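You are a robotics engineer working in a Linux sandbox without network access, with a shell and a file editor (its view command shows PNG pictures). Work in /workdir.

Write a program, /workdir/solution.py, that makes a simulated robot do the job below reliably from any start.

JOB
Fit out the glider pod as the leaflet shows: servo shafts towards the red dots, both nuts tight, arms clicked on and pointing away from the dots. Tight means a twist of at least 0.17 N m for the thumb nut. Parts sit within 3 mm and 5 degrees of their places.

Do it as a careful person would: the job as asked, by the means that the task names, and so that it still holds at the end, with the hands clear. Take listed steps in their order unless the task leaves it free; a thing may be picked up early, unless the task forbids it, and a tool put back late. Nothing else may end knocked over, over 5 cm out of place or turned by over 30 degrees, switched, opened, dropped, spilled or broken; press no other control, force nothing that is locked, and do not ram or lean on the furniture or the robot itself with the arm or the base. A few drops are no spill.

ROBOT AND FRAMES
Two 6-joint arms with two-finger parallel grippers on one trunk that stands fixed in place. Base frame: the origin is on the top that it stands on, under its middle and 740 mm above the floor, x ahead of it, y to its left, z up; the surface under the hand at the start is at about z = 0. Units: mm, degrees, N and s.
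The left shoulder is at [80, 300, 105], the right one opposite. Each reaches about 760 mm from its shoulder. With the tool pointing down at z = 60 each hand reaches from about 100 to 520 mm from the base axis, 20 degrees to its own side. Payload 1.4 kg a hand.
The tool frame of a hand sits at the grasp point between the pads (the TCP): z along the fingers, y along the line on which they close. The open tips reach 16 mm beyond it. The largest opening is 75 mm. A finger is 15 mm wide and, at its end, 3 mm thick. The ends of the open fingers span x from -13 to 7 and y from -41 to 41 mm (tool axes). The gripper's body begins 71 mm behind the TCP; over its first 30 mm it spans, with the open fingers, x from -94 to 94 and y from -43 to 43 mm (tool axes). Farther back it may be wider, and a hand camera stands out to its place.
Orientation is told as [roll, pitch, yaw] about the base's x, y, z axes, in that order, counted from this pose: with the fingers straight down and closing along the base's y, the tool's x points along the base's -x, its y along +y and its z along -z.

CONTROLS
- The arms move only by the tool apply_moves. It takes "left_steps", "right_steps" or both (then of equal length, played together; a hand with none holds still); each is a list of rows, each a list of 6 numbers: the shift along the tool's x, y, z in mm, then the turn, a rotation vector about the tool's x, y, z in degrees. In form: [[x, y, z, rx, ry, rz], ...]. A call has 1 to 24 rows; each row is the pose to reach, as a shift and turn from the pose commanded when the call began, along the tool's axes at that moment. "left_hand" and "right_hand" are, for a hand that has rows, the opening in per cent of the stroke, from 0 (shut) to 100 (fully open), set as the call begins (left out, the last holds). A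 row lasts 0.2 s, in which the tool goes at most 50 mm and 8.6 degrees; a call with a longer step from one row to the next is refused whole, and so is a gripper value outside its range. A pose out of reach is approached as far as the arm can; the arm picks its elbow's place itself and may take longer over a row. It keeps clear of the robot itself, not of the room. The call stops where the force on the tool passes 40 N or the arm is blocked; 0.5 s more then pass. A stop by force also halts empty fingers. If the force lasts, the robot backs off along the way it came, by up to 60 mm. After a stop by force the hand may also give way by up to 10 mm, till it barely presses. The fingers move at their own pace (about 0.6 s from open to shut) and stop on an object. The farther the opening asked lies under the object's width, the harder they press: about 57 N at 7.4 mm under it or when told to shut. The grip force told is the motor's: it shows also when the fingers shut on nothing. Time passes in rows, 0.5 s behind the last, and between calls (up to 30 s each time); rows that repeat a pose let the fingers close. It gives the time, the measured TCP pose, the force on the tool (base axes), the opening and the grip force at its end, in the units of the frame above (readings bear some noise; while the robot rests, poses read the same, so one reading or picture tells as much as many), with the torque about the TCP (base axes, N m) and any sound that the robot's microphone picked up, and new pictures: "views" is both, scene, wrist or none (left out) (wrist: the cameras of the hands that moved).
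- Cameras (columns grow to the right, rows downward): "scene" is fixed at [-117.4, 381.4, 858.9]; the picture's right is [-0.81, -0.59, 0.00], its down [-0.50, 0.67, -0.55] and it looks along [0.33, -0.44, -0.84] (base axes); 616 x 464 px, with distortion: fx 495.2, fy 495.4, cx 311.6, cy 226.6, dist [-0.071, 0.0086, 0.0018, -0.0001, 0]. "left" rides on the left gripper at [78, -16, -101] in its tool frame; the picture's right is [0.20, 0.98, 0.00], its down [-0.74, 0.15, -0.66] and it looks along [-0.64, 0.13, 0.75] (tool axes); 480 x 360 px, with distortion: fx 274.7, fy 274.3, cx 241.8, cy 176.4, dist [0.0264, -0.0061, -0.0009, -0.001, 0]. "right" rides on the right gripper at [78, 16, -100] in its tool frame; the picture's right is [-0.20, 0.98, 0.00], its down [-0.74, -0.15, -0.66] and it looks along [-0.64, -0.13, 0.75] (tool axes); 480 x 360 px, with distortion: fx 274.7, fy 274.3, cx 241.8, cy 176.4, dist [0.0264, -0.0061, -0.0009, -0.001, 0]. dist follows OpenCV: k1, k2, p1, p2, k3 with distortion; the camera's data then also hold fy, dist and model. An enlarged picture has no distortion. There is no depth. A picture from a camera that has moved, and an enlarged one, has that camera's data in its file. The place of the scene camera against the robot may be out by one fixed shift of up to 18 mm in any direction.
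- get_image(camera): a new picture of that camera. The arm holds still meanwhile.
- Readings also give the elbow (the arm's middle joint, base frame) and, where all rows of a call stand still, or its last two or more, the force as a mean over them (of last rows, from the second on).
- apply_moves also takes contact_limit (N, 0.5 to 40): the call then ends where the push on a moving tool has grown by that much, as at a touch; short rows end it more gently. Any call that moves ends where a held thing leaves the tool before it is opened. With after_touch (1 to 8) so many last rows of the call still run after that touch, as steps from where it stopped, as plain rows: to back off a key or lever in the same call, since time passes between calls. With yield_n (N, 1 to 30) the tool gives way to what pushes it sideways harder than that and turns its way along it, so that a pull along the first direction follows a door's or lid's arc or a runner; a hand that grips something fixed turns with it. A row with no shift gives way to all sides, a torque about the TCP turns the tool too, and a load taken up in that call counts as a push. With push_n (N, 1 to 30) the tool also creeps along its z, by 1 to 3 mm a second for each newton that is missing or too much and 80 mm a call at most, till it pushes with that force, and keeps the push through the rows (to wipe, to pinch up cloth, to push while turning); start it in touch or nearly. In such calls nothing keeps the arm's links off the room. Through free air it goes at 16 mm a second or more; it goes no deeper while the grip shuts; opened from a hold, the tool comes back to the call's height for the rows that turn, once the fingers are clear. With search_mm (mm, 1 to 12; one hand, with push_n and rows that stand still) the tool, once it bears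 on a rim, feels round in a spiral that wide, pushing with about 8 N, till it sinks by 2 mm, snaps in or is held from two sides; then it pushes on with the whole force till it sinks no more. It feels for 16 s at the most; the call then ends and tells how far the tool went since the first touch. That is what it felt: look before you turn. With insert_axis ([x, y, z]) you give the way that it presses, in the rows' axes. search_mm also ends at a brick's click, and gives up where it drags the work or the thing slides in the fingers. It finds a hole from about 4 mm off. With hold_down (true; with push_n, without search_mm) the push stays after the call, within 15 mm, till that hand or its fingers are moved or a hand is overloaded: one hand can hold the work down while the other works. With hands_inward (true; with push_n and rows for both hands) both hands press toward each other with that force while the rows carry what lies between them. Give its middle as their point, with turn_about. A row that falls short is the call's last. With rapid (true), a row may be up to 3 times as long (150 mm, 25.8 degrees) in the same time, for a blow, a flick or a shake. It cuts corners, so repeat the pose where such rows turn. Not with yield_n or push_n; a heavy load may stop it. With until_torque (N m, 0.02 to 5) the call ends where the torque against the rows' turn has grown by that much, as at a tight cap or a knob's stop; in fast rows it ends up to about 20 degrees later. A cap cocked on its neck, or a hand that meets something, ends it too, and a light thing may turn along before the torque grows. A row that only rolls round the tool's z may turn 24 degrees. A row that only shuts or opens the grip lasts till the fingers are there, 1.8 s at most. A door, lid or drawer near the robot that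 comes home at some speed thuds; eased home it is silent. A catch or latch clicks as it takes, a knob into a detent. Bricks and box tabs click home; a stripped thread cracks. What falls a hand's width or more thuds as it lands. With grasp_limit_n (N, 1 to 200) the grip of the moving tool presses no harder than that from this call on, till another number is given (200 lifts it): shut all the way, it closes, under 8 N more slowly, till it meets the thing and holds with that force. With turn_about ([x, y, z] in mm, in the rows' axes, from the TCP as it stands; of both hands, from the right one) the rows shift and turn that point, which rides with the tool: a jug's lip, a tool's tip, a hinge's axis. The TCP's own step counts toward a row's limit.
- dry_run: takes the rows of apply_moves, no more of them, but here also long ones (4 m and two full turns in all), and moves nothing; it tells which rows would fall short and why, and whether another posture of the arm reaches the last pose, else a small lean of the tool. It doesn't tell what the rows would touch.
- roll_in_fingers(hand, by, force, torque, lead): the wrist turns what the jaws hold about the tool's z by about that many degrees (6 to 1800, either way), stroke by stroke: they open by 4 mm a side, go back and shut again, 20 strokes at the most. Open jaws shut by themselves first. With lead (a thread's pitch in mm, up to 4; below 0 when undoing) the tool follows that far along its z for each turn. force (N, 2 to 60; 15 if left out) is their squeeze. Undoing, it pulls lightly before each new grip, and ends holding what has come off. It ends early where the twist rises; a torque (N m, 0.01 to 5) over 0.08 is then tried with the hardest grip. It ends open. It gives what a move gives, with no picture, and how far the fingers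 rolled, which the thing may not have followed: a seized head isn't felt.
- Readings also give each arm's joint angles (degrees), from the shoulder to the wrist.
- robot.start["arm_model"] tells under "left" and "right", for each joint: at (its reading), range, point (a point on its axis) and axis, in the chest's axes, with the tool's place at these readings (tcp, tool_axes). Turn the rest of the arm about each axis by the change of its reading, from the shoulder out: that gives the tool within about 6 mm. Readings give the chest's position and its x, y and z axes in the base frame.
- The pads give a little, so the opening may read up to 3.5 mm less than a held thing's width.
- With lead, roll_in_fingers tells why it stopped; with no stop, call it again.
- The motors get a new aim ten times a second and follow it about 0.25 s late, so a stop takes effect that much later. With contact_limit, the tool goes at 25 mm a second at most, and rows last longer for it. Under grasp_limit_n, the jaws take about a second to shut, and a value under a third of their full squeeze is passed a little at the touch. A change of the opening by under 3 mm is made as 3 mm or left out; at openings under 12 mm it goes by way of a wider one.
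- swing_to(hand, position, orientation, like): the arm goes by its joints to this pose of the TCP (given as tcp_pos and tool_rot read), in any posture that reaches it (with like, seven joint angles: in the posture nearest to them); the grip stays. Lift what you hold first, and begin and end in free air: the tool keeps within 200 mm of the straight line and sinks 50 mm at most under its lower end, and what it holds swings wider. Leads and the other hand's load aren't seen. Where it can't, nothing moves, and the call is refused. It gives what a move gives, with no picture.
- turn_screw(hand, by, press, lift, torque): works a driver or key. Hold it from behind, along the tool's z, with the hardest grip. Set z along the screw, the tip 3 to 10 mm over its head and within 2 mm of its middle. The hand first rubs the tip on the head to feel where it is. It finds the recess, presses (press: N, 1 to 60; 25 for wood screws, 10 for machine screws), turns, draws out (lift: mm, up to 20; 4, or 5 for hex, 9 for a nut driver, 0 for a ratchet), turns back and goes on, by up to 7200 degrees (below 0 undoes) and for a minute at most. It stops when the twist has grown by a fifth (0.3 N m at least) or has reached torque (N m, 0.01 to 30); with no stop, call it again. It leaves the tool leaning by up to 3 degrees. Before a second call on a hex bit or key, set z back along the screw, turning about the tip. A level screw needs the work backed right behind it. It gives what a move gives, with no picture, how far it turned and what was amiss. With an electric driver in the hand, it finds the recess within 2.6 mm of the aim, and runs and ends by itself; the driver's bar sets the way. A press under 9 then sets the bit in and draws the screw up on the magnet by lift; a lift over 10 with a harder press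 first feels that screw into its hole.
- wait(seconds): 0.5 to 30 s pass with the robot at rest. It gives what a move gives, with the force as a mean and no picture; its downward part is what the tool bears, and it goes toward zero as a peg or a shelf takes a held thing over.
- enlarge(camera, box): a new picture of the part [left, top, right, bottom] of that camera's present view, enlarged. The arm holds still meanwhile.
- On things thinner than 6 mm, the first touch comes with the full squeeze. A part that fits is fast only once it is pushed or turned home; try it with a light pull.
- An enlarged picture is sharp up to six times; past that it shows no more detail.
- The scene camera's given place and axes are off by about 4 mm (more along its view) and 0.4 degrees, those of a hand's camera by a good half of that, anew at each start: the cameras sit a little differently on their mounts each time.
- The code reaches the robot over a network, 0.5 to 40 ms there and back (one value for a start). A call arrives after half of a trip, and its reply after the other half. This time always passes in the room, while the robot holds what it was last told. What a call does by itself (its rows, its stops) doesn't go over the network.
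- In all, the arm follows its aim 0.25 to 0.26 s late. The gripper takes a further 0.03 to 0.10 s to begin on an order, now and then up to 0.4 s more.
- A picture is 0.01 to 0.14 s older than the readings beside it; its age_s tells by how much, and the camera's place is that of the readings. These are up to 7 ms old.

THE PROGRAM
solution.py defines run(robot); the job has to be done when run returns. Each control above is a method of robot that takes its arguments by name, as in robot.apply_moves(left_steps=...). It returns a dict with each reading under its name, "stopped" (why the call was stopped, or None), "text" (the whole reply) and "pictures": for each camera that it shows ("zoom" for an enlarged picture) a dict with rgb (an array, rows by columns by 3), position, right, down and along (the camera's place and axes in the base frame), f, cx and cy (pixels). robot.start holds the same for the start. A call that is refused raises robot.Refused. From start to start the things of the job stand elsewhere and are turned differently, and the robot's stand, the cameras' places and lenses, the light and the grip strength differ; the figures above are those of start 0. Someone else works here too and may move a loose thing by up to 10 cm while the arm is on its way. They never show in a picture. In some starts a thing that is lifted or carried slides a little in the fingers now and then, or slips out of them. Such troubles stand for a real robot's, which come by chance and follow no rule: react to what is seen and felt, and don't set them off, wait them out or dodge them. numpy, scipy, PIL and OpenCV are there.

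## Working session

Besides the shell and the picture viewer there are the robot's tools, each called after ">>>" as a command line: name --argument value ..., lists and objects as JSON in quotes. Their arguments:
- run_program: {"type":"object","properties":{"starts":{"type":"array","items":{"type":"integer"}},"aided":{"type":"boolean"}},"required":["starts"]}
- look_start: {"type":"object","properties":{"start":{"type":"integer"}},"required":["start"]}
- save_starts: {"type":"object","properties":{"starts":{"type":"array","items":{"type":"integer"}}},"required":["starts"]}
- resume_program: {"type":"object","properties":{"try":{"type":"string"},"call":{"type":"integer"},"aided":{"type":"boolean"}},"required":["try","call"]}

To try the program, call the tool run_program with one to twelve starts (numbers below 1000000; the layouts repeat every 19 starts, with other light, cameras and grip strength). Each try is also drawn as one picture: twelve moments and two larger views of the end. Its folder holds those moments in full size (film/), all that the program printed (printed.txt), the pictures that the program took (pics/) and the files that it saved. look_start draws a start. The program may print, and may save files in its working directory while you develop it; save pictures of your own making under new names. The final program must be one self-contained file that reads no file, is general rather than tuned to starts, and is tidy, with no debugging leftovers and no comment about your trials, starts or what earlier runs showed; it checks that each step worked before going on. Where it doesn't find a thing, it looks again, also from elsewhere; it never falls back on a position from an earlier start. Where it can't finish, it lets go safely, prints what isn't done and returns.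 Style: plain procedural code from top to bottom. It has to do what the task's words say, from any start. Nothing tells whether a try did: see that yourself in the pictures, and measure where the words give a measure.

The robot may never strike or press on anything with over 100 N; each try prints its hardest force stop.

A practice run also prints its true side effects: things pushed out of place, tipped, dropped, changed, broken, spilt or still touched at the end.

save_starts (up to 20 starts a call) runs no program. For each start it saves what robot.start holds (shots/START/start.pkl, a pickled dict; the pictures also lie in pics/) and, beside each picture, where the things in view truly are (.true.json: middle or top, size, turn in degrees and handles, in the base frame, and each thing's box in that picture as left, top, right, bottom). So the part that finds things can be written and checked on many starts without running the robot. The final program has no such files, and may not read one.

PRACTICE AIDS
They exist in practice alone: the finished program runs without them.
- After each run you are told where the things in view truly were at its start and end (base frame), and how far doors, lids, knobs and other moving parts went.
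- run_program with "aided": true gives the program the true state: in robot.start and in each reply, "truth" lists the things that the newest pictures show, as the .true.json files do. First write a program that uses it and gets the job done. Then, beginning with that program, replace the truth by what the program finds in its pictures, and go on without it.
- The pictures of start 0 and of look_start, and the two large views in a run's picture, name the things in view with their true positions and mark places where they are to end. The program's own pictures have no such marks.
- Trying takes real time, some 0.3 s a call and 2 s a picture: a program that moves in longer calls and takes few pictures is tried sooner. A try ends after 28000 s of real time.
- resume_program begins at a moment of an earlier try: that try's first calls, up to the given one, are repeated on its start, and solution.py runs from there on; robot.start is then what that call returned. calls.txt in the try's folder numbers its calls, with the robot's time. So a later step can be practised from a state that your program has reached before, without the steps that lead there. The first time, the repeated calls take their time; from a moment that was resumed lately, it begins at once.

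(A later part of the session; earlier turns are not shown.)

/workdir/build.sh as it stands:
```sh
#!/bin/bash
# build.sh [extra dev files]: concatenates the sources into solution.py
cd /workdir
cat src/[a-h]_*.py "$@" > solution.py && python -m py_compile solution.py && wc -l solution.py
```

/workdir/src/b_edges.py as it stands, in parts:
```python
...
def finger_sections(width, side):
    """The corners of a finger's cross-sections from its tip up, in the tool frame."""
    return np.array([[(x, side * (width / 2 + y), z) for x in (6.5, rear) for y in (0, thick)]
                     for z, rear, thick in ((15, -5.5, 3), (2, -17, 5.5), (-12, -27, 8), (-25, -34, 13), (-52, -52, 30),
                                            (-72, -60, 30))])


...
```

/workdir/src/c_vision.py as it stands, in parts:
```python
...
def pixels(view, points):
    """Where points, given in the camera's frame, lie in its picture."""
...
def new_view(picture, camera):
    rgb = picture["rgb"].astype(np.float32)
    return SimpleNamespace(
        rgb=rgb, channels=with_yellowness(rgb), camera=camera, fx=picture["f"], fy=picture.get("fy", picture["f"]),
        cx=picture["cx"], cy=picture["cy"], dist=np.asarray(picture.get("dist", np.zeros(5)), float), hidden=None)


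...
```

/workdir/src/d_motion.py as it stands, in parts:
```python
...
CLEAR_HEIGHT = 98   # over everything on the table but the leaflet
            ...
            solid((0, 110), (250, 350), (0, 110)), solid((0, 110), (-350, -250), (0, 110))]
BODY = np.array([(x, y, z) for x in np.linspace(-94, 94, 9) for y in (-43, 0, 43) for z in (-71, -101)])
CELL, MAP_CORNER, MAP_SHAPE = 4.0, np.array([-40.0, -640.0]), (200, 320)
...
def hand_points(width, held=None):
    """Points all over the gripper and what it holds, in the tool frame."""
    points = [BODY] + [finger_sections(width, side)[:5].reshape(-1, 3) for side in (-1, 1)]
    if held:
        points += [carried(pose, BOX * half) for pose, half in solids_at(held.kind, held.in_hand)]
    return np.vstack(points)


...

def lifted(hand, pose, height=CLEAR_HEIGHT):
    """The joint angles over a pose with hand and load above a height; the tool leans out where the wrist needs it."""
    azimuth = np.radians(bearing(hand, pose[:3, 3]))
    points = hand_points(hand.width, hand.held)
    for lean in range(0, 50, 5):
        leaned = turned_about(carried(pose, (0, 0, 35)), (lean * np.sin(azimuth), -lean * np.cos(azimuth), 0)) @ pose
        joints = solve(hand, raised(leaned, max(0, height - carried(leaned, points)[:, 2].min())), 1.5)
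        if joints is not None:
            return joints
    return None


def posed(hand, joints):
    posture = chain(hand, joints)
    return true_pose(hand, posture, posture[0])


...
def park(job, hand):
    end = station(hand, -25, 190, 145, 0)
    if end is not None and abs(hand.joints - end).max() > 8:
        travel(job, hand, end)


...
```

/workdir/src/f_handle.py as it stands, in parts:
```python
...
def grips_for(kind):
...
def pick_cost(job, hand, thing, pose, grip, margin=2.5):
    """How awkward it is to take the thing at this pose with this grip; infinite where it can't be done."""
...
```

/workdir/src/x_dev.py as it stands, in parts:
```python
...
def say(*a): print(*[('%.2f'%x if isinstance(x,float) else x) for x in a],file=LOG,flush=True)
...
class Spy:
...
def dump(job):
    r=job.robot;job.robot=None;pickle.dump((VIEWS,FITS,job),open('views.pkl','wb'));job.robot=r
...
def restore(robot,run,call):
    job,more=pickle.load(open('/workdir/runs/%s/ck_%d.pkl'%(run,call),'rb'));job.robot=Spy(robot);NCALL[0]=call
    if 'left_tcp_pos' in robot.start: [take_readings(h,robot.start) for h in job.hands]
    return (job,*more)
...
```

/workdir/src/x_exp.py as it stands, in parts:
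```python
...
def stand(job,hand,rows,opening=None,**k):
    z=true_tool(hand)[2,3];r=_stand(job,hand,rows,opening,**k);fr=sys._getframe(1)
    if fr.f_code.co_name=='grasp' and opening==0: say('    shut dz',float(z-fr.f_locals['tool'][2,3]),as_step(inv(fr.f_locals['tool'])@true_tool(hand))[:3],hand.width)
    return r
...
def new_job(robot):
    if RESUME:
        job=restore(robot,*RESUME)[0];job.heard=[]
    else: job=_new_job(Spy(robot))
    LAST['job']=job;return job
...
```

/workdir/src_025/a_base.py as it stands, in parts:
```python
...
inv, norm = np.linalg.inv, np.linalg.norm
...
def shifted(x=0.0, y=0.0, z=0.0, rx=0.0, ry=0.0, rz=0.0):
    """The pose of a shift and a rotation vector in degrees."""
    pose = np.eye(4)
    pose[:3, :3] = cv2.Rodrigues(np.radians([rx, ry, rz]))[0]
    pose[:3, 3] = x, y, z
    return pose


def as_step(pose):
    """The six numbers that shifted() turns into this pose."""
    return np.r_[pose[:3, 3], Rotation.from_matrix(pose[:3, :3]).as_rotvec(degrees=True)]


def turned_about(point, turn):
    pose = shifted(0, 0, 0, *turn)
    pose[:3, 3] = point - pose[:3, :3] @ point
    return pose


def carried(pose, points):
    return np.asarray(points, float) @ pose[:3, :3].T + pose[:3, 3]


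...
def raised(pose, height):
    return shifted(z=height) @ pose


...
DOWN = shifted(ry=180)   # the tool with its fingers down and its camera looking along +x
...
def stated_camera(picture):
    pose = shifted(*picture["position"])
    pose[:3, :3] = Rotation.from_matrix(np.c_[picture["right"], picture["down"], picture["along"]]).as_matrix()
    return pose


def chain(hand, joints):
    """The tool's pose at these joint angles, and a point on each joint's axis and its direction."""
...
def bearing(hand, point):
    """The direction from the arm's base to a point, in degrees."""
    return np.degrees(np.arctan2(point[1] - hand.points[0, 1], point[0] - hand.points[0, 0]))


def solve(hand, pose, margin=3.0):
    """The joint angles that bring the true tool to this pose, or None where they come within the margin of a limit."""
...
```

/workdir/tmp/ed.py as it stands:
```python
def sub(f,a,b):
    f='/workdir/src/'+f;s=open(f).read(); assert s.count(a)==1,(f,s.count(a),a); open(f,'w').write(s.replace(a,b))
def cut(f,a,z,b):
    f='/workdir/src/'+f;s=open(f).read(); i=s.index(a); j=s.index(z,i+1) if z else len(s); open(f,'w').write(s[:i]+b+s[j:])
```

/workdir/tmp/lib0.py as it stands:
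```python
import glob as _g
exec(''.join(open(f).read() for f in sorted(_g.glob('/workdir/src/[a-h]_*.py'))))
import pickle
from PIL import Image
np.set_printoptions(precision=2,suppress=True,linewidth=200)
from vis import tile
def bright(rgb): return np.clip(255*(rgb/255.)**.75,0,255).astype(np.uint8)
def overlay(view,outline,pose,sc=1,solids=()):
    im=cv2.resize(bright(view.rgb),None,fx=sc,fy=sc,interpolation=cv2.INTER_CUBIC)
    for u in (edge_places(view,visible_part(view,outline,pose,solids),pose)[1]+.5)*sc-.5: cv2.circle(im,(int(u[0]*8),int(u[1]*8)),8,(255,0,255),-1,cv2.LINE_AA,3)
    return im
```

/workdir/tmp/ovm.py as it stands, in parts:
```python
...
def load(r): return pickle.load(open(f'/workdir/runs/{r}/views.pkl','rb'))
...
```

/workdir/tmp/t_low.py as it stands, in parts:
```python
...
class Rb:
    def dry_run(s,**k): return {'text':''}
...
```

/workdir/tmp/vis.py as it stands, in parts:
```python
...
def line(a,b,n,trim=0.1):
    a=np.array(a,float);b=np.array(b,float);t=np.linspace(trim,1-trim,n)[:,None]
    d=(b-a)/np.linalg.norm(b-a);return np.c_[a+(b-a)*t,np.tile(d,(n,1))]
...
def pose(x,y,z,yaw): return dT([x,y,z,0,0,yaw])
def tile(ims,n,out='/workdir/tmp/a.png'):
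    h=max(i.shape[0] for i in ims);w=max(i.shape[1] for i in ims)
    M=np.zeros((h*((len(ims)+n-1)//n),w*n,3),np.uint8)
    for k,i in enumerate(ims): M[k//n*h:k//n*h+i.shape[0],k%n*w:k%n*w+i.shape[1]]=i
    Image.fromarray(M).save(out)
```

>>> resume_program --try "026_start112" --call 624

```text
start 112: the program ran to its end; ended at 559 s after 21 calls; force stops 0; side effects: none; picture: runs/027_start112/film.png
truly, at the start (base frame, mm): standard servo middle [256.0, 293.0, 23.0], turned 45.0 degrees; standard servo middle [258.0, 108.0, 23.0], turned 21.0 degrees; standard servo middle [320.0, 121.0, 23.0], turned -161.0 degrees; clamp frame middle [314.0, -85.0, 18.0], turned -90.0 degrees; receiver battery middle [290.0, 211.0, 15.0], turned -170.0 degrees; servo arm middle [286.0, -243.0, 21.0], turned -90.0 degrees; thumb nut middle [121.0, -199.0, 7.0], turned -40.0 degrees; thumb nut middle [129.0, -355.0, 7.0], turned 127.0 degrees; top spar middle [294.0, 343.0, 15.0], turned 0.0 degrees; top spar middle [294.0, 374.0, 15.0], turned 0.0 degrees; trailing edge strip middle [294.0, 405.0, 18.0], turned 0.0 degrees; leading edge strip middle [294.0, 436.0, 20.0], turned 0.0 degrees; slotted spar middle [294.0, 467.0, 19.0], turned 0.0 degrees; slotted spar middle [294.0, 498.0, 19.0], turned 0.0 degrees; glider leaflet middle [527.0, 70.0, 133.0], turned -96.0 degrees
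truly, at the end (base frame, mm): standard servo middle [185.0, 0.0, 53.0], turned -90.0 degrees; standard servo middle [185.0, 45.0, 53.0], turned -90.0 degrees; standard servo middle [185.0, -45.0, 53.0], turned -90.0 degrees; clamp frame middle [186.0, 0.0, 61.0], turned -90.0 degrees; receiver battery middle [290.0, 211.0, 15.0], turned -170.0 degrees; servo arm middle [182.0, -243.0, 21.0], turned -90.0 degrees; servo arm middle [234.0, -243.0, 21.0], turned -90.0 degrees; servo arm middle [286.0, -243.0, 21.0], turned -90.0 degrees; thumb nut middle [121.0, -199.0, 7.0], turned -40.0 degrees; thumb nut middle [129.0, -355.0, 7.0], turned 127.0 degrees; top spar middle [294.0, 374.0, 15.0], turned 0.0 degrees; trailing edge strip middle [294.0, 405.0, 18.0], turned 0.0 degrees; top spar middle [294.0, 343.0, 15.0], turned 0.0 degrees; leading edge strip middle [294.0, 436.0, 20.0], turned 0.0 degrees; slotted spar middle [294.0, 467.0, 19.0], turned 0.0 degrees; slotted spar middle [294.0, 498.0, 19.0], turned 0.0 degrees
```

```bash
cd /workdir && cut -c1-230 runs/027_start112/log.txt; ls runs/027_start112/pics; cd tmp; python - <<'E'
from lib0 import *
import glob
fs=sorted(glob.glob('/workdir/runs/027_start112/pics/*.png'))[-3:]
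tile([cv2.resize(bright(np.array(Image.open(f).convert('RGB'))),(616,464)) for f in fs],3)
E
```

```text
[[  -0.97   -0.1    -0.22  128.24]
 [  -0.1     1.     -0.01 -196.21]
 [   0.22    0.01   -0.98   29.11]
 [   0.      0.      0.      1.  ]] [ 37.9 -11.8 141.4  60.7  83.6  28.7] [[  1.    -0.02   0.   185.31]
 [  0.02   1.     0.     3.47]
 [  0.     0.     1.     0.  ]
 [  0.     0.     0.     1.  ]] [ 0.84 -0.28 -0.37  0.3  -1.28  3.57  0.07  0.08  0.41  0.68  7.26 -3.86  0.6  -0.49 -0.1   0.23  0.2   0.38 -0.33 -0.2   0.01]
-12 160 [-64.25 -23.06 129.54  85.31  85.67  22.93] [-65.41 -17.22 148.6   60.54  85.91  21.79] right hand would fall short: row 6, 8, 9 (row 6: the arm would meet the robot's body; short by 5.0 mm and 3.0 degrees; no clear postur
-12 180 [-54.68 -20.39 127.94  84.93  87.69  12.65] [-55.59 -14.37 146.71  60.23  87.88  11.76] right hand would fall short: row 8, 9 (row 8: the arm would meet the robot's body; short by 29.0 mm and 0.0 degrees; no clear posture 
-12 200 [-45.07 -19.03 127.04  84.77  89.8    2.47] [-45.76 -13.01 145.71  60.13  89.96   1.79] right hand would fall short: row 7, 8, 9 (row 7: the arm would meet the robot's body; short by 10.0 mm and 0.0 degrees; no clear postu
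-12 220 [-35.45 -19.   126.96  84.71  91.96  -7.69] [-35.92 -13.09 145.7   60.09  92.07  -8.15] right hand would fall short: row 7, 8, 9 (row 7: the arm would meet the robot's body; short by 23.0 mm and 0.0 degrees; no clear postu
-12 240 [-25.83 -20.3  127.7   84.76  94.1  -17.86] [-26.08 -14.61 146.67  60.13  94.15 -18.11] right hand would fall short: row 8, 9 (row 8: the arm would meet the robot's body; short by 35.0 mm and 0.0 degrees; no clear posture 
-12 260 [-16.25 -22.91 129.17  85.    96.15 -28.1 ] [-16.26 -17.61 148.55  60.38  96.16 -28.11] right hand would fall short: row 8, 9 (row 8: the arm would meet the robot's body; short by 12.0 mm and 0.0 degrees; no clear posture 
-24 180 [-60.7  -18.65 127.8   86.29  83.45   4.88] [-58.24   0.51 140.85  63.24  85.88   8.26] right hand would fall short: row 8, 9 (row 8: the arm would meet the robot's body; short by 30.0 mm and 3.0 degrees; no clear posture 
-24 200 [-47.47 -17.7  126.84  85.83  88.07  -0.67] [-46.65   1.86 139.45  63.65  89.24   0.52] right hand would fall short: row 7, 8, 9 (row 7: the arm would meet the robot's body; short by 12.0 mm and 1.0 degrees; no clear postu
-24 220 [-34.33 -17.77 126.83  85.64  92.79  -6.26] [-35.1    1.77 139.42  63.63  92.67  -7.22] right hand would fall short: row 7, 8, 9 (row 7: the arm would meet the robot's body; short by 23.0 mm and 2.0 degrees; no clear postu
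-24 240 [-21.11 -18.88 127.55  85.97  97.49 -11.8 ] [-23.51   0.26 140.75  63.19  96.06 -14.94] right hand would fall short: row 7, 8, 9 (row 7: the arm would meet the robot's body; short by 7.0 mm and 1.0 degrees; no clear postur
-24 260 [ -7.59 -20.95 129.35  86.45 102.02 -17.12] [-11.77  -2.71 143.36  62.48  99.32 -22.59] right hand would fall short: row 8, 9 (row 8: the arm would meet the robot's body; short by 15.0 mm and 2.0 degrees; no clear posture 
-34 200 [-49.36 -18.21 127.15  86.35  86.68  -3.56] [-47.11  13.4  134.19  67.47  88.83  -0.33] right hand would fall short: row 7, 8, 9 (row 7: the arm would meet the robot's body; short by 26.0 mm and 5.0 degrees; no clear postu
-34 220 [-33.5  -18.46 127.24  85.98  93.43  -4.98] [-34.65  13.31 134.15  67.47  93.02  -6.61] right hand would fall short: row 7, 8, 9 (row 7: the arm would meet the robot's body; short by 30.0 mm and 6.0 degrees; no clear postu
-34 240 [-15.66 -23.97 129.12  86.07 101.28  -4.02] [-22.11  11.89 135.72  66.7   97.18 -12.85] right hand would fall short: row 6, 7, 8, 9 (row 6: the arm would meet the robot's body; short by 6.0 mm and 1.0 degrees; no clear pos
-45 200 [-52.03 -22.8  128.53  86.17  84.76  -7.83] [-47.43  25.37 128.52  72.28  88.48  -1.14] right hand would fall short: row 6, 7, 8, 9 (row 6: the arm would meet the robot's body; short by 8.0 mm and 2.0 degrees; another post
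-45 220 [-32.42 -23.47 128.79  85.5   94.25  -3.15] [-34.29  25.27 128.47  72.28  93.32  -6.04] right hand would fall short: row 6, 7, 8, 9 (row 6: the arm would meet the robot's body; short by 8.0 mm and 1.0 degrees; another post
672_scene.json
672_scene.png
673_zoom.json
673_zoom.png
674_right.json
674_right.png
```

View /workdir/tmp/a.png

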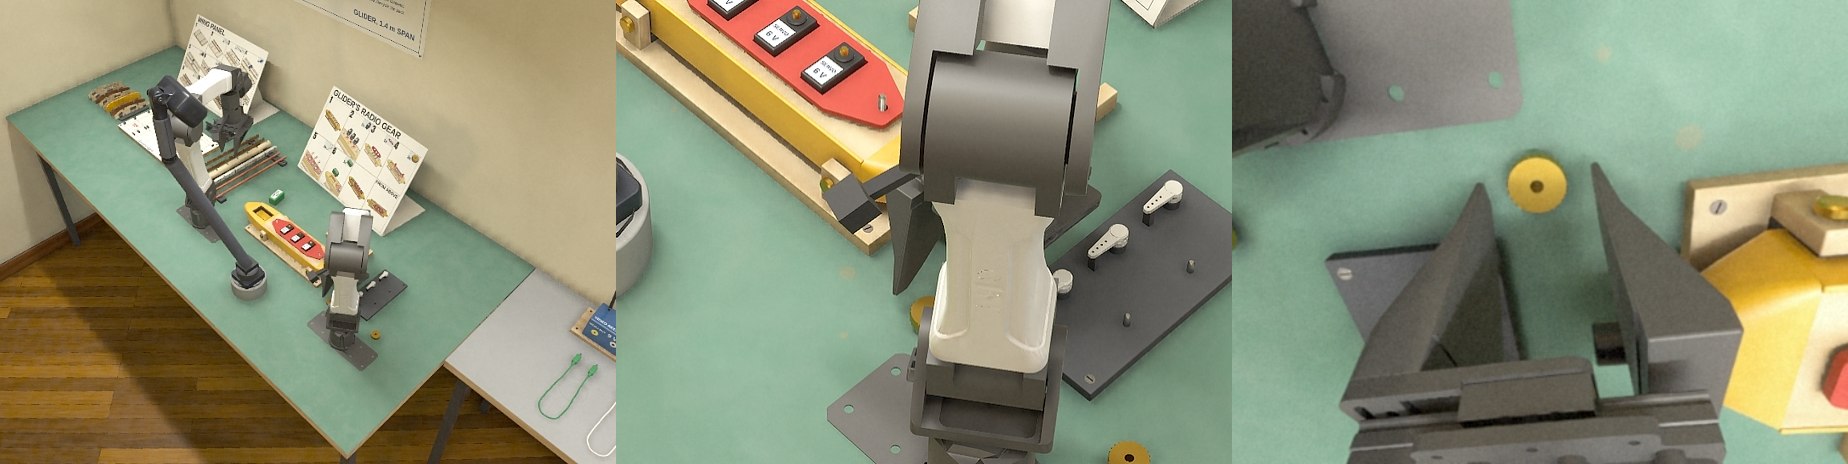

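```bash
cd /workdir && cat > src/x_t1.py <<'E'

def passable(job, hand, path):
    picked = [path[k] for k in np.unique(np.linspace(0, len(path) - 1, 24).round().astype(int))]
    rows = [as_step(inv(chain(hand, hand.joints)[0]) @ chain(hand, joints)[0]).tolist() for joints in picked]
    t=job.robot.dry_run(**{hand.name + "_steps": rows})["text"]
    say(hand.name,hand.joints,path[5],path[-1],t[:100])
    return "fall short" not in t
def run(robot):
    job=restore(robot,'026_start112',923)[0];hand=job.hands[1]
    nut=[t for t in job.things if t.kind=='nut' and t.pose[1,3]<-300][0];say(nut.pose[:3,3])
    for k in range(2):
        for g in grips_for('nut'):
            if g.lean in(-24,-45): pick_cost(job,hand,nut,nut.pose,g)
        park(job,hand)
E
./build.sh src/x_dev.py src/x_t1.py
```

```text
1538 solution.py
```

>>> resume_program --try "026_start112" --call 923

```text
start 112: the program ran to its end; ended at 937 s after 17 calls; force stops 0; side effects: none; picture: runs/028_start112/film.png
truly, at the start (base frame, mm): standard servo middle [256.0, 293.0, 23.0], turned 45.0 degrees; standard servo middle [258.0, 108.0, 23.0], turned 21.0 degrees; standard servo middle [320.0, 121.0, 23.0], turned -161.0 degrees; clamp frame middle [314.0, -85.0, 18.0], turned -90.0 degrees; receiver battery middle [290.0, 211.0, 15.0], turned -170.0 degrees; servo arm middle [286.0, -243.0, 21.0], turned -90.0 degrees; thumb nut middle [121.0, -199.0, 7.0], turned -40.0 degrees; thumb nut middle [129.0, -355.0, 7.0], turned 127.0 degrees; top spar middle [294.0, 343.0, 15.0], turned 0.0 degrees; top spar middle [294.0, 374.0, 15.0], turned 0.0 degrees; trailing edge strip middle [294.0, 405.0, 18.0], turned 0.0 degrees; leading edge strip middle [294.0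, 436.0, 20.0], turned 0.0 degrees; slotted spar middle [294.0, 467.0, 19.0], turned 0.0 degrees; slotted spar middle [294.0, 498.0, 19.0], turned 0.0 degrees; glider leaflet middle [527.0, 70.0, 133.0], turned -96.0 degrees
truly, at the end (base frame, mm): standard servo middle [185.0, 0.0, 53.0], turned -90.0 degrees; standard servo middle [185.0, 45.0, 53.0], turned -90.0 degrees; standard servo middle [185.0, -45.0, 53.0], turned -90.0 degrees; clamp frame middle [186.0, 0.0, 60.0], turned -90.0 degrees; receiver battery middle [290.0, 211.0, 15.0], turned -170.0 degrees; servo arm middle [234.0, -243.0, 21.0], turned -90.0 degrees; servo arm middle [286.0, -243.0, 21.0], turned -90.0 degrees; thumb nut middle [185.0, -90.0, 69.0], turned -21.0 degrees; thumb nut middle [129.0, -355.0, 7.0], turned 127.0 degrees; top spar middle [294.0, 374.0, 15.0], turned 0.0 degrees; trailing edge strip middle [294.0, 405.0, 18.0], turned 0.0 degrees; top spar middle [294.0, 343.0, 15.0], turned 0.0 degrees; leading edge strip middle [294.0, 436.0, 20.0], turned 0.0 degrees; slotted spar middle [294.0, 467.0, 19.0], turned 0.0 degrees; slotted spar middle [294.0, 498.0, 19.0], turned 0.0 degrees; wing joiner rod middle [367.0, 625.0, 24.0], turned -90.0 degrees
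```

```bash
cd /workdir && cut -c1-250 runs/028_start112/log.txt; grep -n -B3 -A1 "WAY #1005" runs/026_start112/log.txt | cut -c1-200; sed -n '923,1006p' runs/026_start112/calls.txt | awk '{print $4}' | uniq -c | tail -8
```

```text
[ 135.8  -356.46    1.  ]
right [ 63.7   3.9 105.1  70.5  91.3 -23. ] [-59.36 -17.81 127.69  86.2   83.67   6.14] [-57.38   1.02 140.76  63.53  86.07   9.1 ] right hand would fall short: row 8, 9 (row 8: the arm would meet the robot's body; short by 25.0 mm 
right [ 63.7   3.9 105.1  70.5  91.3 -23. ] [-46.43 -16.66 126.63  85.85  88.21   0.26] [-45.92   2.53 139.29  63.96  89.35   1.17] right hand would fall short: row 7, 8, 9 (row 7: the arm would meet the robot's body; short by 7.0 m
right [ 63.7   3.9 105.1  70.5  91.3 -23. ] [-33.6  -16.6  126.56  85.7   92.84  -5.68] [-34.49   2.57 139.21  63.96  92.68  -6.75] right hand would fall short: row 7, 8, 9 (row 7: the arm would meet the robot's body; short by 26.0 
right [ 63.7   3.9 105.1  70.5  91.3 -23. ] [-20.69 -17.64 127.3   85.96  97.44 -11.58] [-23.07   1.09 140.51  63.52  95.99 -14.7 ] right hand would fall short: row 7, 8, 9 (row 7: the arm would meet the robot's body; short by 7.0 m
right [ 63.7   3.9 105.1  70.5  91.3 -23. ] [ -7.53 -19.73 129.12  86.32 101.87 -17.3 ] [-11.49  -1.87 143.09  62.79  99.15 -22.57] right hand would fall short: row 8, 9 (row 8: the arm would meet the robot's body; short by 12.0 mm 
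right [ 63.7   3.9 105.1  70.5  91.3 -23. ] [-50.79 -21.81 128.42  86.01  84.96  -6.69] [-46.87  25.89 128.43  72.65  88.49  -0.62] right hand would fall short: row 6, 7, 8, 9 (row 6: the arm would meet the robot's body; short by 14
right [ 63.7   3.9 105.1  70.5  91.3 -23. ] [-31.65 -22.23 128.55  85.48  94.3   -2.55] [-33.82  25.9  128.31  72.7   93.26  -5.72] right hand would fall short: row 6, 7, 8, 9 (row 6: the arm would meet the robot's body; short by 15
right [ 63.7   3.9 105.1  70.5  91.3 -23. ] [ -7.13 -30.64 131.34  86.28 106.55   8.03] [-20.69  24.66 130.01  71.67  97.97 -10.78] right hand would fall short: row 6, 7, 8, 9 (row 6: the arm would meet the robot's body; short by 36
right [-26.3  -8.5 109.2  80.5  90.7  -4.1] [-59.36 -17.81 127.69  86.2   83.67   6.14] [-57.38   1.02 140.76  63.53  86.07   9.1 ] right hand would fall short: row 8, 9 (row 8: the arm would meet the robot's body; short by 27.0 mm 
right [-26.3  -8.5 109.2  80.5  90.7  -4.1] [-46.43 -16.66 126.63  85.85  88.21   0.26] [-45.92   2.53 139.29  63.96  89.35   1.17] right hand would fall short: row 8, 9 (row 8: the arm would meet the robot's body; short by 31.0 mm 
right [-26.3  -8.5 109.2  80.5  90.7  -4.1] [-33.6  -16.6  126.56  85.7   92.84  -5.68] [-34.49   2.57 139.21  63.96  92.68  -6.75] right hand would fall short: row 7, 8, 9 (row 7: the arm would meet the robot's body; short by 23.0 
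right [-26.3  -8.5 109.2  80.5  90.7  -4.1] [-20.69 -17.64 127.3   85.96  97.44 -11.58] [-23.07   1.09 140.51  63.52  95.99 -14.7 ] right hand would fall short: row 7, 8, 9 (row 7: the arm would meet the robot's body; short by 7.0 m
right [-26.3  -8.5 109.2  80.5  90.7  -4.1] [ -7.53 -19.73 129.12  86.32 101.87 -17.3 ] [-11.49  -1.87 143.09  62.79  99.15 -22.57] right hand would fall short: row 8, 9 (row 8: the arm would meet the robot's body; short by 14.0 mm 
right [-26.3  -8.5 109.2  80.5  90.7  -4.1] [-50.79 -21.81 128.42  86.01  84.96  -6.69] [-46.87  25.89 128.43  72.65  88.49  -0.62] right hand would fall short: row 6, 7, 8, 9 (row 6: the arm would meet the robot's body; short by 7.
right [-26.3  -8.5 109.2  80.5  90.7  -4.1] [-31.65 -22.23 128.55  85.48  94.3   -2.55] [-33.82  25.9  128.31  72.7   93.26  -5.72] right hand would fall short: row 6, 7, 8, 9 (row 6: the arm would meet the robot's body; short by 7.
right [-26.3  -8.5 109.2  80.5  90.7  -4.1] [ -7.13 -30.64 131.34  86.28 106.55   8.03] [-20.69  24.66 130.01  71.67  97.97 -10.78] right hand would fall short: row 6, 7, 8, 9 (row 6: the arm would meet the robot's body; short by 15
125-CK 923
126-  survey left
127-  survey right
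128:WAY #1005 nut right 24 -24 False [ 135.8  -356.46    1.  ] 109.49
129-    v73 find_again sh 0.81 71 [ 1.5   1.41  4.23 -0.    0.   -0.01]
      1 wait
      1 get_image
      1 apply_moves
      1 wait
      1 get_image
      1 apply_moves
     19 dry_run
      1 apply_moves
```

```bash
cd /workdir && cat > src/x_t1.py <<'E'

def run(robot):
    job=new_job(Spy(robot));hand=job.hands[0];out=[]
    cam=stated_camera(robot.start['pictures']['scene'])
    p=np.array([400,230,330.]);d=(p-cam[:3,3]);d/=norm(d)
    z=np.array([1,-.3,0.]);z-=d*(z@d);z/=norm(z)
    base=np.eye(4);base[:3,2]=z;base[:3,0]=-d;base[:3,1]=np.cross(z,-d);base[:3,3]=p+z*60
    for roll,op in ((0,44),(0,75),(90,44),(-90,44)):
        T=base@shifted(rz=roll)
        try:
            r=robot.swing_to(hand='left',position=T[:3,3].tolist(),orientation=Rotation.from_matrix((T@inv(DOWN))[:3,:3]).as_euler('xyz',degrees=True).tolist())
        except robot.Refused as e: say(e);continue
        stand(job,hand,2,op)
        v=new_view(robot.get_image(camera='scene')['pictures']['scene'],cam)
        u=pixels(v,carried(inv(cam)@hand.read,(-20,0,-60)))
        pic=robot.enlarge(camera='scene',box=[int(u[0]-120),int(u[1]-90),int(u[0]+120),int(u[1]+90)])['pictures']['zoom']
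        out.append((pic,hand.read,hand.width))
    pickle.dump(out,open('out.pkl','wb'))
E
./build.sh src/x_dev.py src/x_t1.py
```

```text
1542 solution.py
```

>>> resume_program --try "025_start112" --call 2

```text
start 112: the program crashed; ended at 3 s after 0 calls; force stops 0; side effects: none; picture: runs/029_start112/film.png
truly, at the start (base frame, mm): standard servo middle [256.0, 293.0, 23.0], turned 45.0 degrees; standard servo middle [258.0, 108.0, 23.0], turned 21.0 degrees; standard servo middle [320.0, 121.0, 23.0], turned -161.0 degrees; clamp frame middle [314.0, -85.0, 18.0], turned -90.0 degrees; receiver battery middle [290.0, 211.0, 15.0], turned -170.0 degrees; servo arm middle [286.0, -243.0, 21.0], turned -90.0 degrees; thumb nut middle [121.0, -199.0, 7.0], turned -40.0 degrees; thumb nut middle [129.0, -355.0, 7.0], turned 127.0 degrees; top spar middle [294.0, 343.0, 15.0], turned 0.0 degrees; top spar middle [294.0, 374.0, 15.0], turned 0.0 degrees; trailing edge strip middle [294.0, 405.0, 18.0], turned 0.0 degrees; leading edge strip middle [294.0, 436.0, 20.0], turned 0.0 degrees; slotted spar middle [294.0, 467.0, 19.0], turned 0.0 degrees; slotted spar middle [294.0, 498.0, 19.0], turned 0.0 degrees; glider leaflet middle [527.0, 70.0, 133.0], turned -96.0 degrees
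truly, at the end (base frame, mm): standard servo middle [256.0, 293.0, 23.0], turned 45.0 degrees; standard servo middle [258.0, 108.0, 23.0], turned 21.0 degrees; standard servo middle [320.0, 121.0, 23.0], turned -161.0 degrees; clamp frame middle [314.0, -85.0, 18.0], turned -90.0 degrees; receiver battery middle [290.0, 211.0, 15.0], turned -170.0 degrees; servo arm middle [286.0, -243.0, 21.0], turned -90.0 degrees; thumb nut middle [121.0, -199.0, 7.0], turned -40.0 degrees; thumb nut middle [129.0, -355.0, 7.0], turned 127.0 degrees; top spar middle [294.0, 343.0, 15.0], turned 0.0 degrees; top spar middle [294.0, 374.0, 15.0], turned 0.0 degrees; trailing edge strip middle [294.0, 405.0, 18.0], turned 0.0 degrees; leading edge strip middle [294.0, 436.0, 20.0], turned 0.0 degrees; slotted spar middle [294.0, 467.0, 19.0], turned 0.0 degrees; slotted spar middle [294.0, 498.0, 19.0], turned 0.0 degrees; glider leaflet middle [527.0, 70.0, 133.0], turned -96.0 degrees; wing joiner rod middle [367.0, 625.0, 24.0], turned -90.0 degrees
Traceback (most recent call last):
  File "solution.py", line 1527, in run
    job=new_job(Spy(robot));hand=job.hands[0];out=[]
  File "solution.py", line 1459, in new_job
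    robot=robot, hands=[new_hand(robot.start, name) for name in ("left", "right")], things=[], heard=[], way=None,
                        ~~~~~~~~^^^^^^^^^^^^^^^^^^^
  File "solution.py", line 91, in new_hand
    hand.mount = inv(hand.read) @ stated_camera(start["pictures"][name])
                                                ~~~~~~~~~~~~~~~~~^^^^^^
KeyError: 'left'
```

>>> run_program --starts '[112]' --aided true

```text
start 112: the program ran to its end; ended at 3 s after 7 calls; force stops 0; side effects: none; picture: runs/030_start112/film.png
truly, at the start (base frame, mm): standard servo middle [256.0, 293.0, 23.0], turned 45.0 degrees; standard servo middle [258.0, 108.0, 23.0], turned 21.0 degrees; standard servo middle [320.0, 121.0, 23.0], turned -161.0 degrees; clamp frame middle [314.0, -85.0, 18.0], turned -90.0 degrees; receiver battery middle [290.0, 211.0, 15.0], turned -170.0 degrees; servo arm middle [286.0, -243.0, 21.0], turned -90.0 degrees; thumb nut middle [121.0, -199.0, 7.0], turned -40.0 degrees; thumb nut middle [129.0, -355.0, 7.0], turned 127.0 degrees; top spar middle [294.0, 343.0, 15.0], turned 0.0 degrees; top spar middle [294.0, 374.0, 15.0], turned 0.0 degrees; trailing edge strip middle [294.0, 405.0, 18.0], turned 0.0 degrees; leading edge strip middle [294.0, 436.0, 20.0], turned 0.0 degrees; slotted spar middle [294.0, 467.0, 19.0], turned 0.0 degrees; slotted spar middle [294.0, 498.0, 19.0], turned 0.0 degrees; glider leaflet middle [527.0, 70.0, 133.0], turned -96.0 degrees
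truly, at the end (base frame, mm): standard servo middle [256.0, 293.0, 23.0], turned 45.0 degrees; standard servo middle [258.0, 108.0, 23.0], turned 21.0 degrees; standard servo middle [320.0, 121.0, 23.0], turned -161.0 degrees; clamp frame middle [314.0, -85.0, 18.0], turned -90.0 degrees; receiver battery middle [290.0, 211.0, 15.0], turned -170.0 degrees; servo arm middle [286.0, -243.0, 21.0], turned -90.0 degrees; thumb nut middle [121.0, -199.0, 7.0], turned -40.0 degrees; thumb nut middle [129.0, -355.0, 7.0], turned 127.0 degrees; glider leaflet middle [527.0, 70.0, 133.0], turned -96.0 degrees; top spar middle [294.0, 343.0, 15.0], turned 0.0 degrees; top spar middle [294.0, 374.0, 15.0], turned 0.0 degrees; trailing edge strip middle [294.0, 405.0, 18.0], turned 0.0 degrees; leading edge strip middle [294.0, 436.0, 20.0], turned 0.0 degrees; slotted spar middle [294.0, 467.0, 19.0], turned 0.0 degrees
```

```bash
cd /workdir/tmp && cut -c1-200 ../runs/030_start112/log.txt; cat > t_fing.py <<'E'
from lib0 import *
import sys
O=pickle.load(open('/workdir/runs/%s/out.pkl'%sys.argv[1],'rb'));ims=[]
for pic,T,w in O:
    v=new_view(pic,stated_camera(pic));im=bright(v.rgb).copy()
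    for side in(-1,1):
        S=finger_sections(w,side)
        for sec in S:
            uv=pixels(v,carried(inv(v.camera)@T,sec))
            cv2.polylines(im,[uv[[0,1,3,2]].astype(np.int32)],True,(255,0,255),1)
    ims.append(im)
tile(ims,2)
E
python t_fing.py 030_start112
```

```text
it found no way there; nothing moved
it found no way there; nothing moved
it found no way there; nothing moved
```

View /workdir/tmp/a.png

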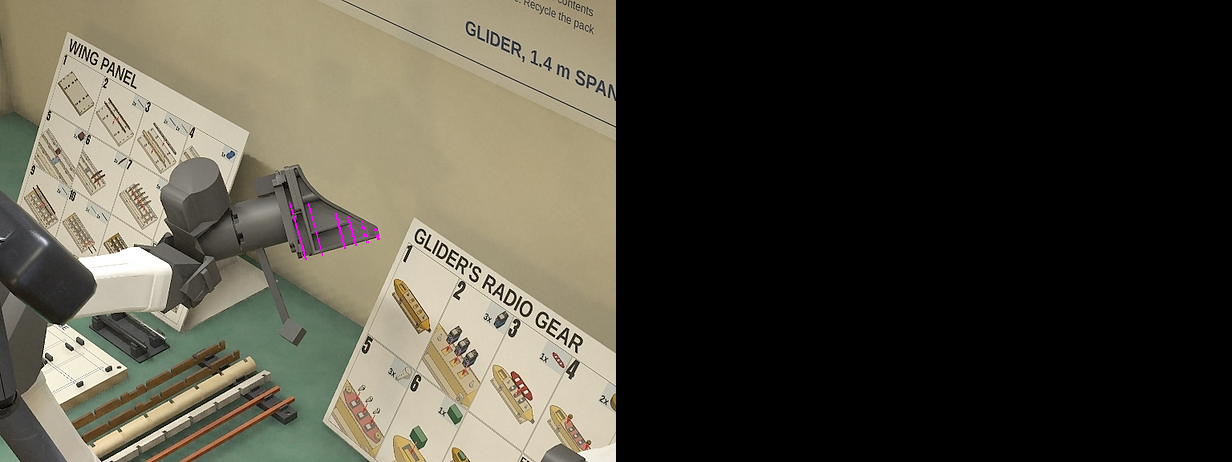

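```bash
cd /workdir/tmp && cat > t_fing2.py <<'E'
from lib0 import *
pic,T,w=pickle.load(open('/workdir/runs/030_start112/out.pkl','rb'))[0]
v=new_view(pic,stated_camera(pic));print(w,carried(inv(T),v.camera[:3,3]))
s=4;zs=np.arange(-230,40,1/s);xs=np.arange(-140,110,1/s)
Z,X=np.meshgrid(zs,xs);y=np.sign(carried(inv(T),v.camera[:3,3])[1])*25
uv=pixels(v,carried(inv(v.camera)@T,np.dstack([X,np.full(X.shape,y),Z]))).astype(np.float32)
im=bright(bright(cv2.remap(v.rgb,uv,None,cv2.INTER_CUBIC).clip(0,255)))
for z in range(-220,40,20):
    cv2.line(im,((z+230)*s,0),((z+230)*s,2000),(255,0,255),1);cv2.putText(im,str(z),((z+230)*s,12),0,.4,(255,0,0))
for x in range(-140,110,20):
    cv2.line(im,(0,(x+140)*s),(2000,(x+140)*s),(255,0,255),1);cv2.putText(im,str(x),(0,(x+140)*s),0,.4,(255,0,0))
tile([im],1)
E
python t_fing2.py
```

```text
44.1 [    0.22 -1754.91   -60.61]
```

View /workdir/tmp/a.png

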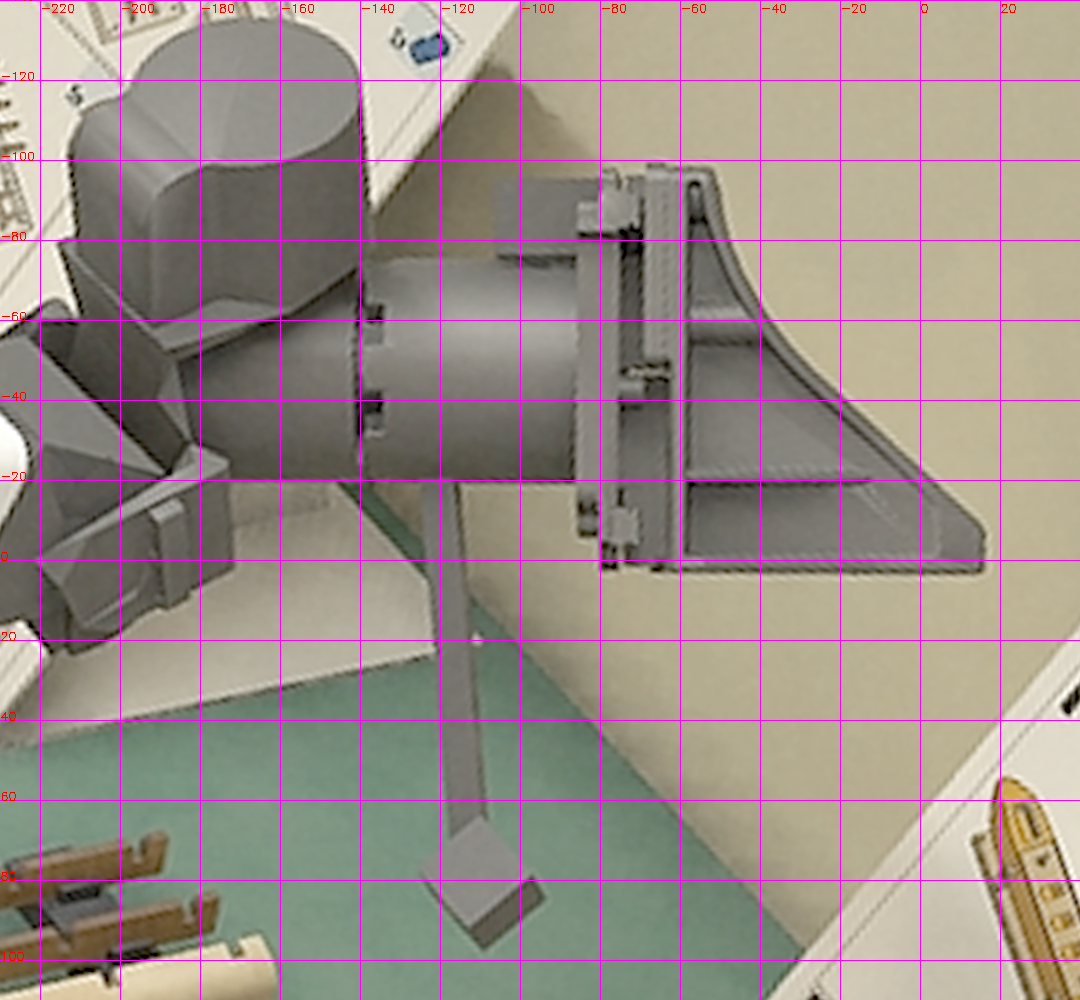

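```bash
cd /workdir/tmp
python - <<'E'
from ed import *
sub('b_edges.py','''for z, rear, thick in ((15, -5.5, 3), (2, -17, 5.5), (-12, -27, 8), (-25, -34, 13), (-52, -52, 30),
                                            (-72, -60, 30))])''','''for z, rear, thick in ((15, -5.5, 3), (2, -17, 5.5), (-12, -29, 8), (-25, -42, 13), (-42, -62, 24),
                                            (-52, -94, 30), (-72, -94, 30))])''')
sub('d_motion.py','''    points = [BODY] + [finger_sections(width, side)[:5].reshape(-1, 3) for side in (-1, 1)]
''','''    corners = np.vstack([finger_sections(width, side)[:-1] for side in (-1, 1)])
    points = [BODY, corners.reshape(-1, 3), (corners[:, :2] + corners[:, 2:]).reshape(-1, 3) / 2]
''')
sub('d_motion.py','''BODY = np.array([(x, y, z) for x in np.linspace(-94, 94, 9) for y in (-43, 0, 43) for z in (-71, -101)])''',
'''BODY = np.array([(x, y, -71) for x in np.linspace(-94, 6, 5) for y in (-43, 0, 43)]   # the gripper, its camera and the wrist
                + [(x, y, z) for x, z in ((30, -105), (60, -100), (84, -93), (100, -108), (-130, -140)) for y in (-30, 0, 30)])''')
cut('d_motion.py','def lifted','def posed','''def lifted(hand, pose, height=CLEAR_HEIGHT):
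    """The joint angles over a pose with hand and load above a height.

    The tool leans out where the wrist needs it, and fingers that point at the arm's base are drawn back from it.
    """
    outward = shifted(rz=bearing(hand, pose[:3, 3]))[:3, 0]
    points, way = hand_points(hand.width, hand.held), outward * max(0, -pose[:3, 2] @ outward) + (0, 0, 1)
    for lean in range(0, 60, 5):
        leaned = turned_about(carried(pose, (0, 0, 35)), lean * np.cross(outward, (0, 0, 1))) @ pose
        joints = solve(hand, shifted(*way * max(0, height - carried(leaned, points)[:, 2].min())) @ leaned, 1.5)
        if joints is not None:
            return joints
    return None


''')
E
cd .. && cat > src/x_t1.py <<'E'

def run(robot):
    job=restore(robot,'026_start112',923)[0];hand=job.hands[1];park(job,hand)
    for op in (44,33,4):
        stand(job,hand,2,op)
        for lean in (-12,-24,-31,-37):
            res=''
            for turn in range(-90,61,10):
                tool=shifted(135.8,-356.5,4.5+.08*abs(lean)+9*(op==4),rz=turn+180)@shifted(ry=lean)@shifted(z=15)@DOWN if 0 else shifted(135.8,-356.5,4.5+.08*abs(lean)+9*(op==4),rz=turn)@shifted(ry=-lean)@shifted(z=15)@DOWN
                over,near,end=lifted(hand,tool),solve(hand,raised(tool,16),0),solve(hand,raised(tool,-2),0)
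                if over is None or end is None or near is None: res+=' - ';continue
                path=[*np.linspace(hand.joints, over, 5)[1:], *np.linspace(over, near, 4)[1:],end]
                rows=[as_step(inv(chain(hand, hand.joints)[0]) @ chain(hand, joints)[0]).tolist() for joints in path]
                t=robot.dry_run(right_steps=rows)['text']
                res+=' OK' if 'short' not in t else ' '+t.split('row ')[1][0]+('a' if 'another' in t else ' ')
            say(op,lean,res)
E
./build.sh src/x_dev.py src/x_t1.py
```

```text
1545 solution.py
```

>>> resume_program --try "026_start112" --call 923

```text
start 112: the program ran to its end; ended at 944 s after 162 calls; force stops 0; side effects: none; picture: runs/031_start112/film.png
truly, at the start (base frame, mm): standard servo middle [256.0, 293.0, 23.0], turned 45.0 degrees; standard servo middle [258.0, 108.0, 23.0], turned 21.0 degrees; standard servo middle [320.0, 121.0, 23.0], turned -161.0 degrees; clamp frame middle [314.0, -85.0, 18.0], turned -90.0 degrees; receiver battery middle [290.0, 211.0, 15.0], turned -170.0 degrees; servo arm middle [286.0, -243.0, 21.0], turned -90.0 degrees; thumb nut middle [121.0, -199.0, 7.0], turned -40.0 degrees; thumb nut middle [129.0, -355.0, 7.0], turned 127.0 degrees; top spar middle [294.0, 343.0, 15.0], turned 0.0 degrees; top spar middle [294.0, 374.0, 15.0], turned 0.0 degrees; trailing edge strip middle [294.0, 405.0, 18.0], turned 0.0 degrees; leading edge strip middle [294.0, 436.0, 20.0], turned 0.0 degrees; slotted spar middle [294.0, 467.0, 19.0], turned 0.0 degrees; slotted spar middle [294.0, 498.0, 19.0], turned 0.0 degrees; glider leaflet middle [527.0, 70.0, 133.0], turned -96.0 degrees
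truly, at the end (base frame, mm): standard servo middle [185.0, 0.0, 53.0], turned -90.0 degrees; standard servo middle [185.0, 45.0, 53.0], turned -90.0 degrees; standard servo middle [185.0, -45.0, 53.0], turned -90.0 degrees; clamp frame middle [186.0, 0.0, 60.0], turned -90.0 degrees; receiver battery middle [290.0, 211.0, 15.0], turned -170.0 degrees; servo arm middle [234.0, -243.0, 21.0], turned -90.0 degrees; servo arm middle [286.0, -243.0, 21.0], turned -90.0 degrees; thumb nut middle [185.0, -90.0, 69.0], turned -21.0 degrees; thumb nut middle [129.0, -355.0, 7.0], turned 127.0 degrees; top spar middle [294.0, 374.0, 15.0], turned 0.0 degrees; trailing edge strip middle [294.0, 405.0, 18.0], turned 0.0 degrees; top spar middle [294.0, 343.0, 15.0], turned 0.0 degrees; leading edge strip middle [294.0, 436.0, 20.0], turned 0.0 degrees; slotted spar middle [294.0, 467.0, 19.0], turned 0.0 degrees; slotted spar middle [294.0, 498.0, 19.0], turned 0.0 degrees; wing joiner rod middle [367.0, 625.0, 24.0], turned -90.0 degrees
```

```bash
cd /workdir && cat runs/031_start112/log.txt
```

```text
44 -12  6  6  7  7  6  6  6  6  6  6  7  7  -  -  -  - 
44 -24  6  7  7  7  7  7  7  7  7  7  7  8  OK 6  -  - 
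44 -31  7  7  7  7a 8  7  7  7  7  7  7  8  OK -  -  - 
44 -37  7  7  7  7a OK OK OK OK OK 8  8  8  OK -  -  - 
33 -12  7  7  7  7  6  6  6  6  6  6  7  7a -  -  -  - 
33 -24  7  7  7  7  7  7  7  7  7  7  7  8  OK 7a -  - 
33 -31  7  7  8  OK 8  7  7  7  7  7  7  8  OK -  -  - 
33 -37  7  7  OK OK OK OK OK OK OK 8  8  8  OK -  -  - 
4 -12  OK OK 8  7  6  6  6  6  6  7  7  OK OK -  -  - 
4 -24  OK OK OK 8  7  7  7  7  7  7  7  8  OK OK -  - 
4 -31  OK OK OK OK 8  7  7  8  8  8  8  8  OK OK -  - 
4 -37  OK OK OK OK OK OK OK OK OK OK OK OK OK -  -  - 
```

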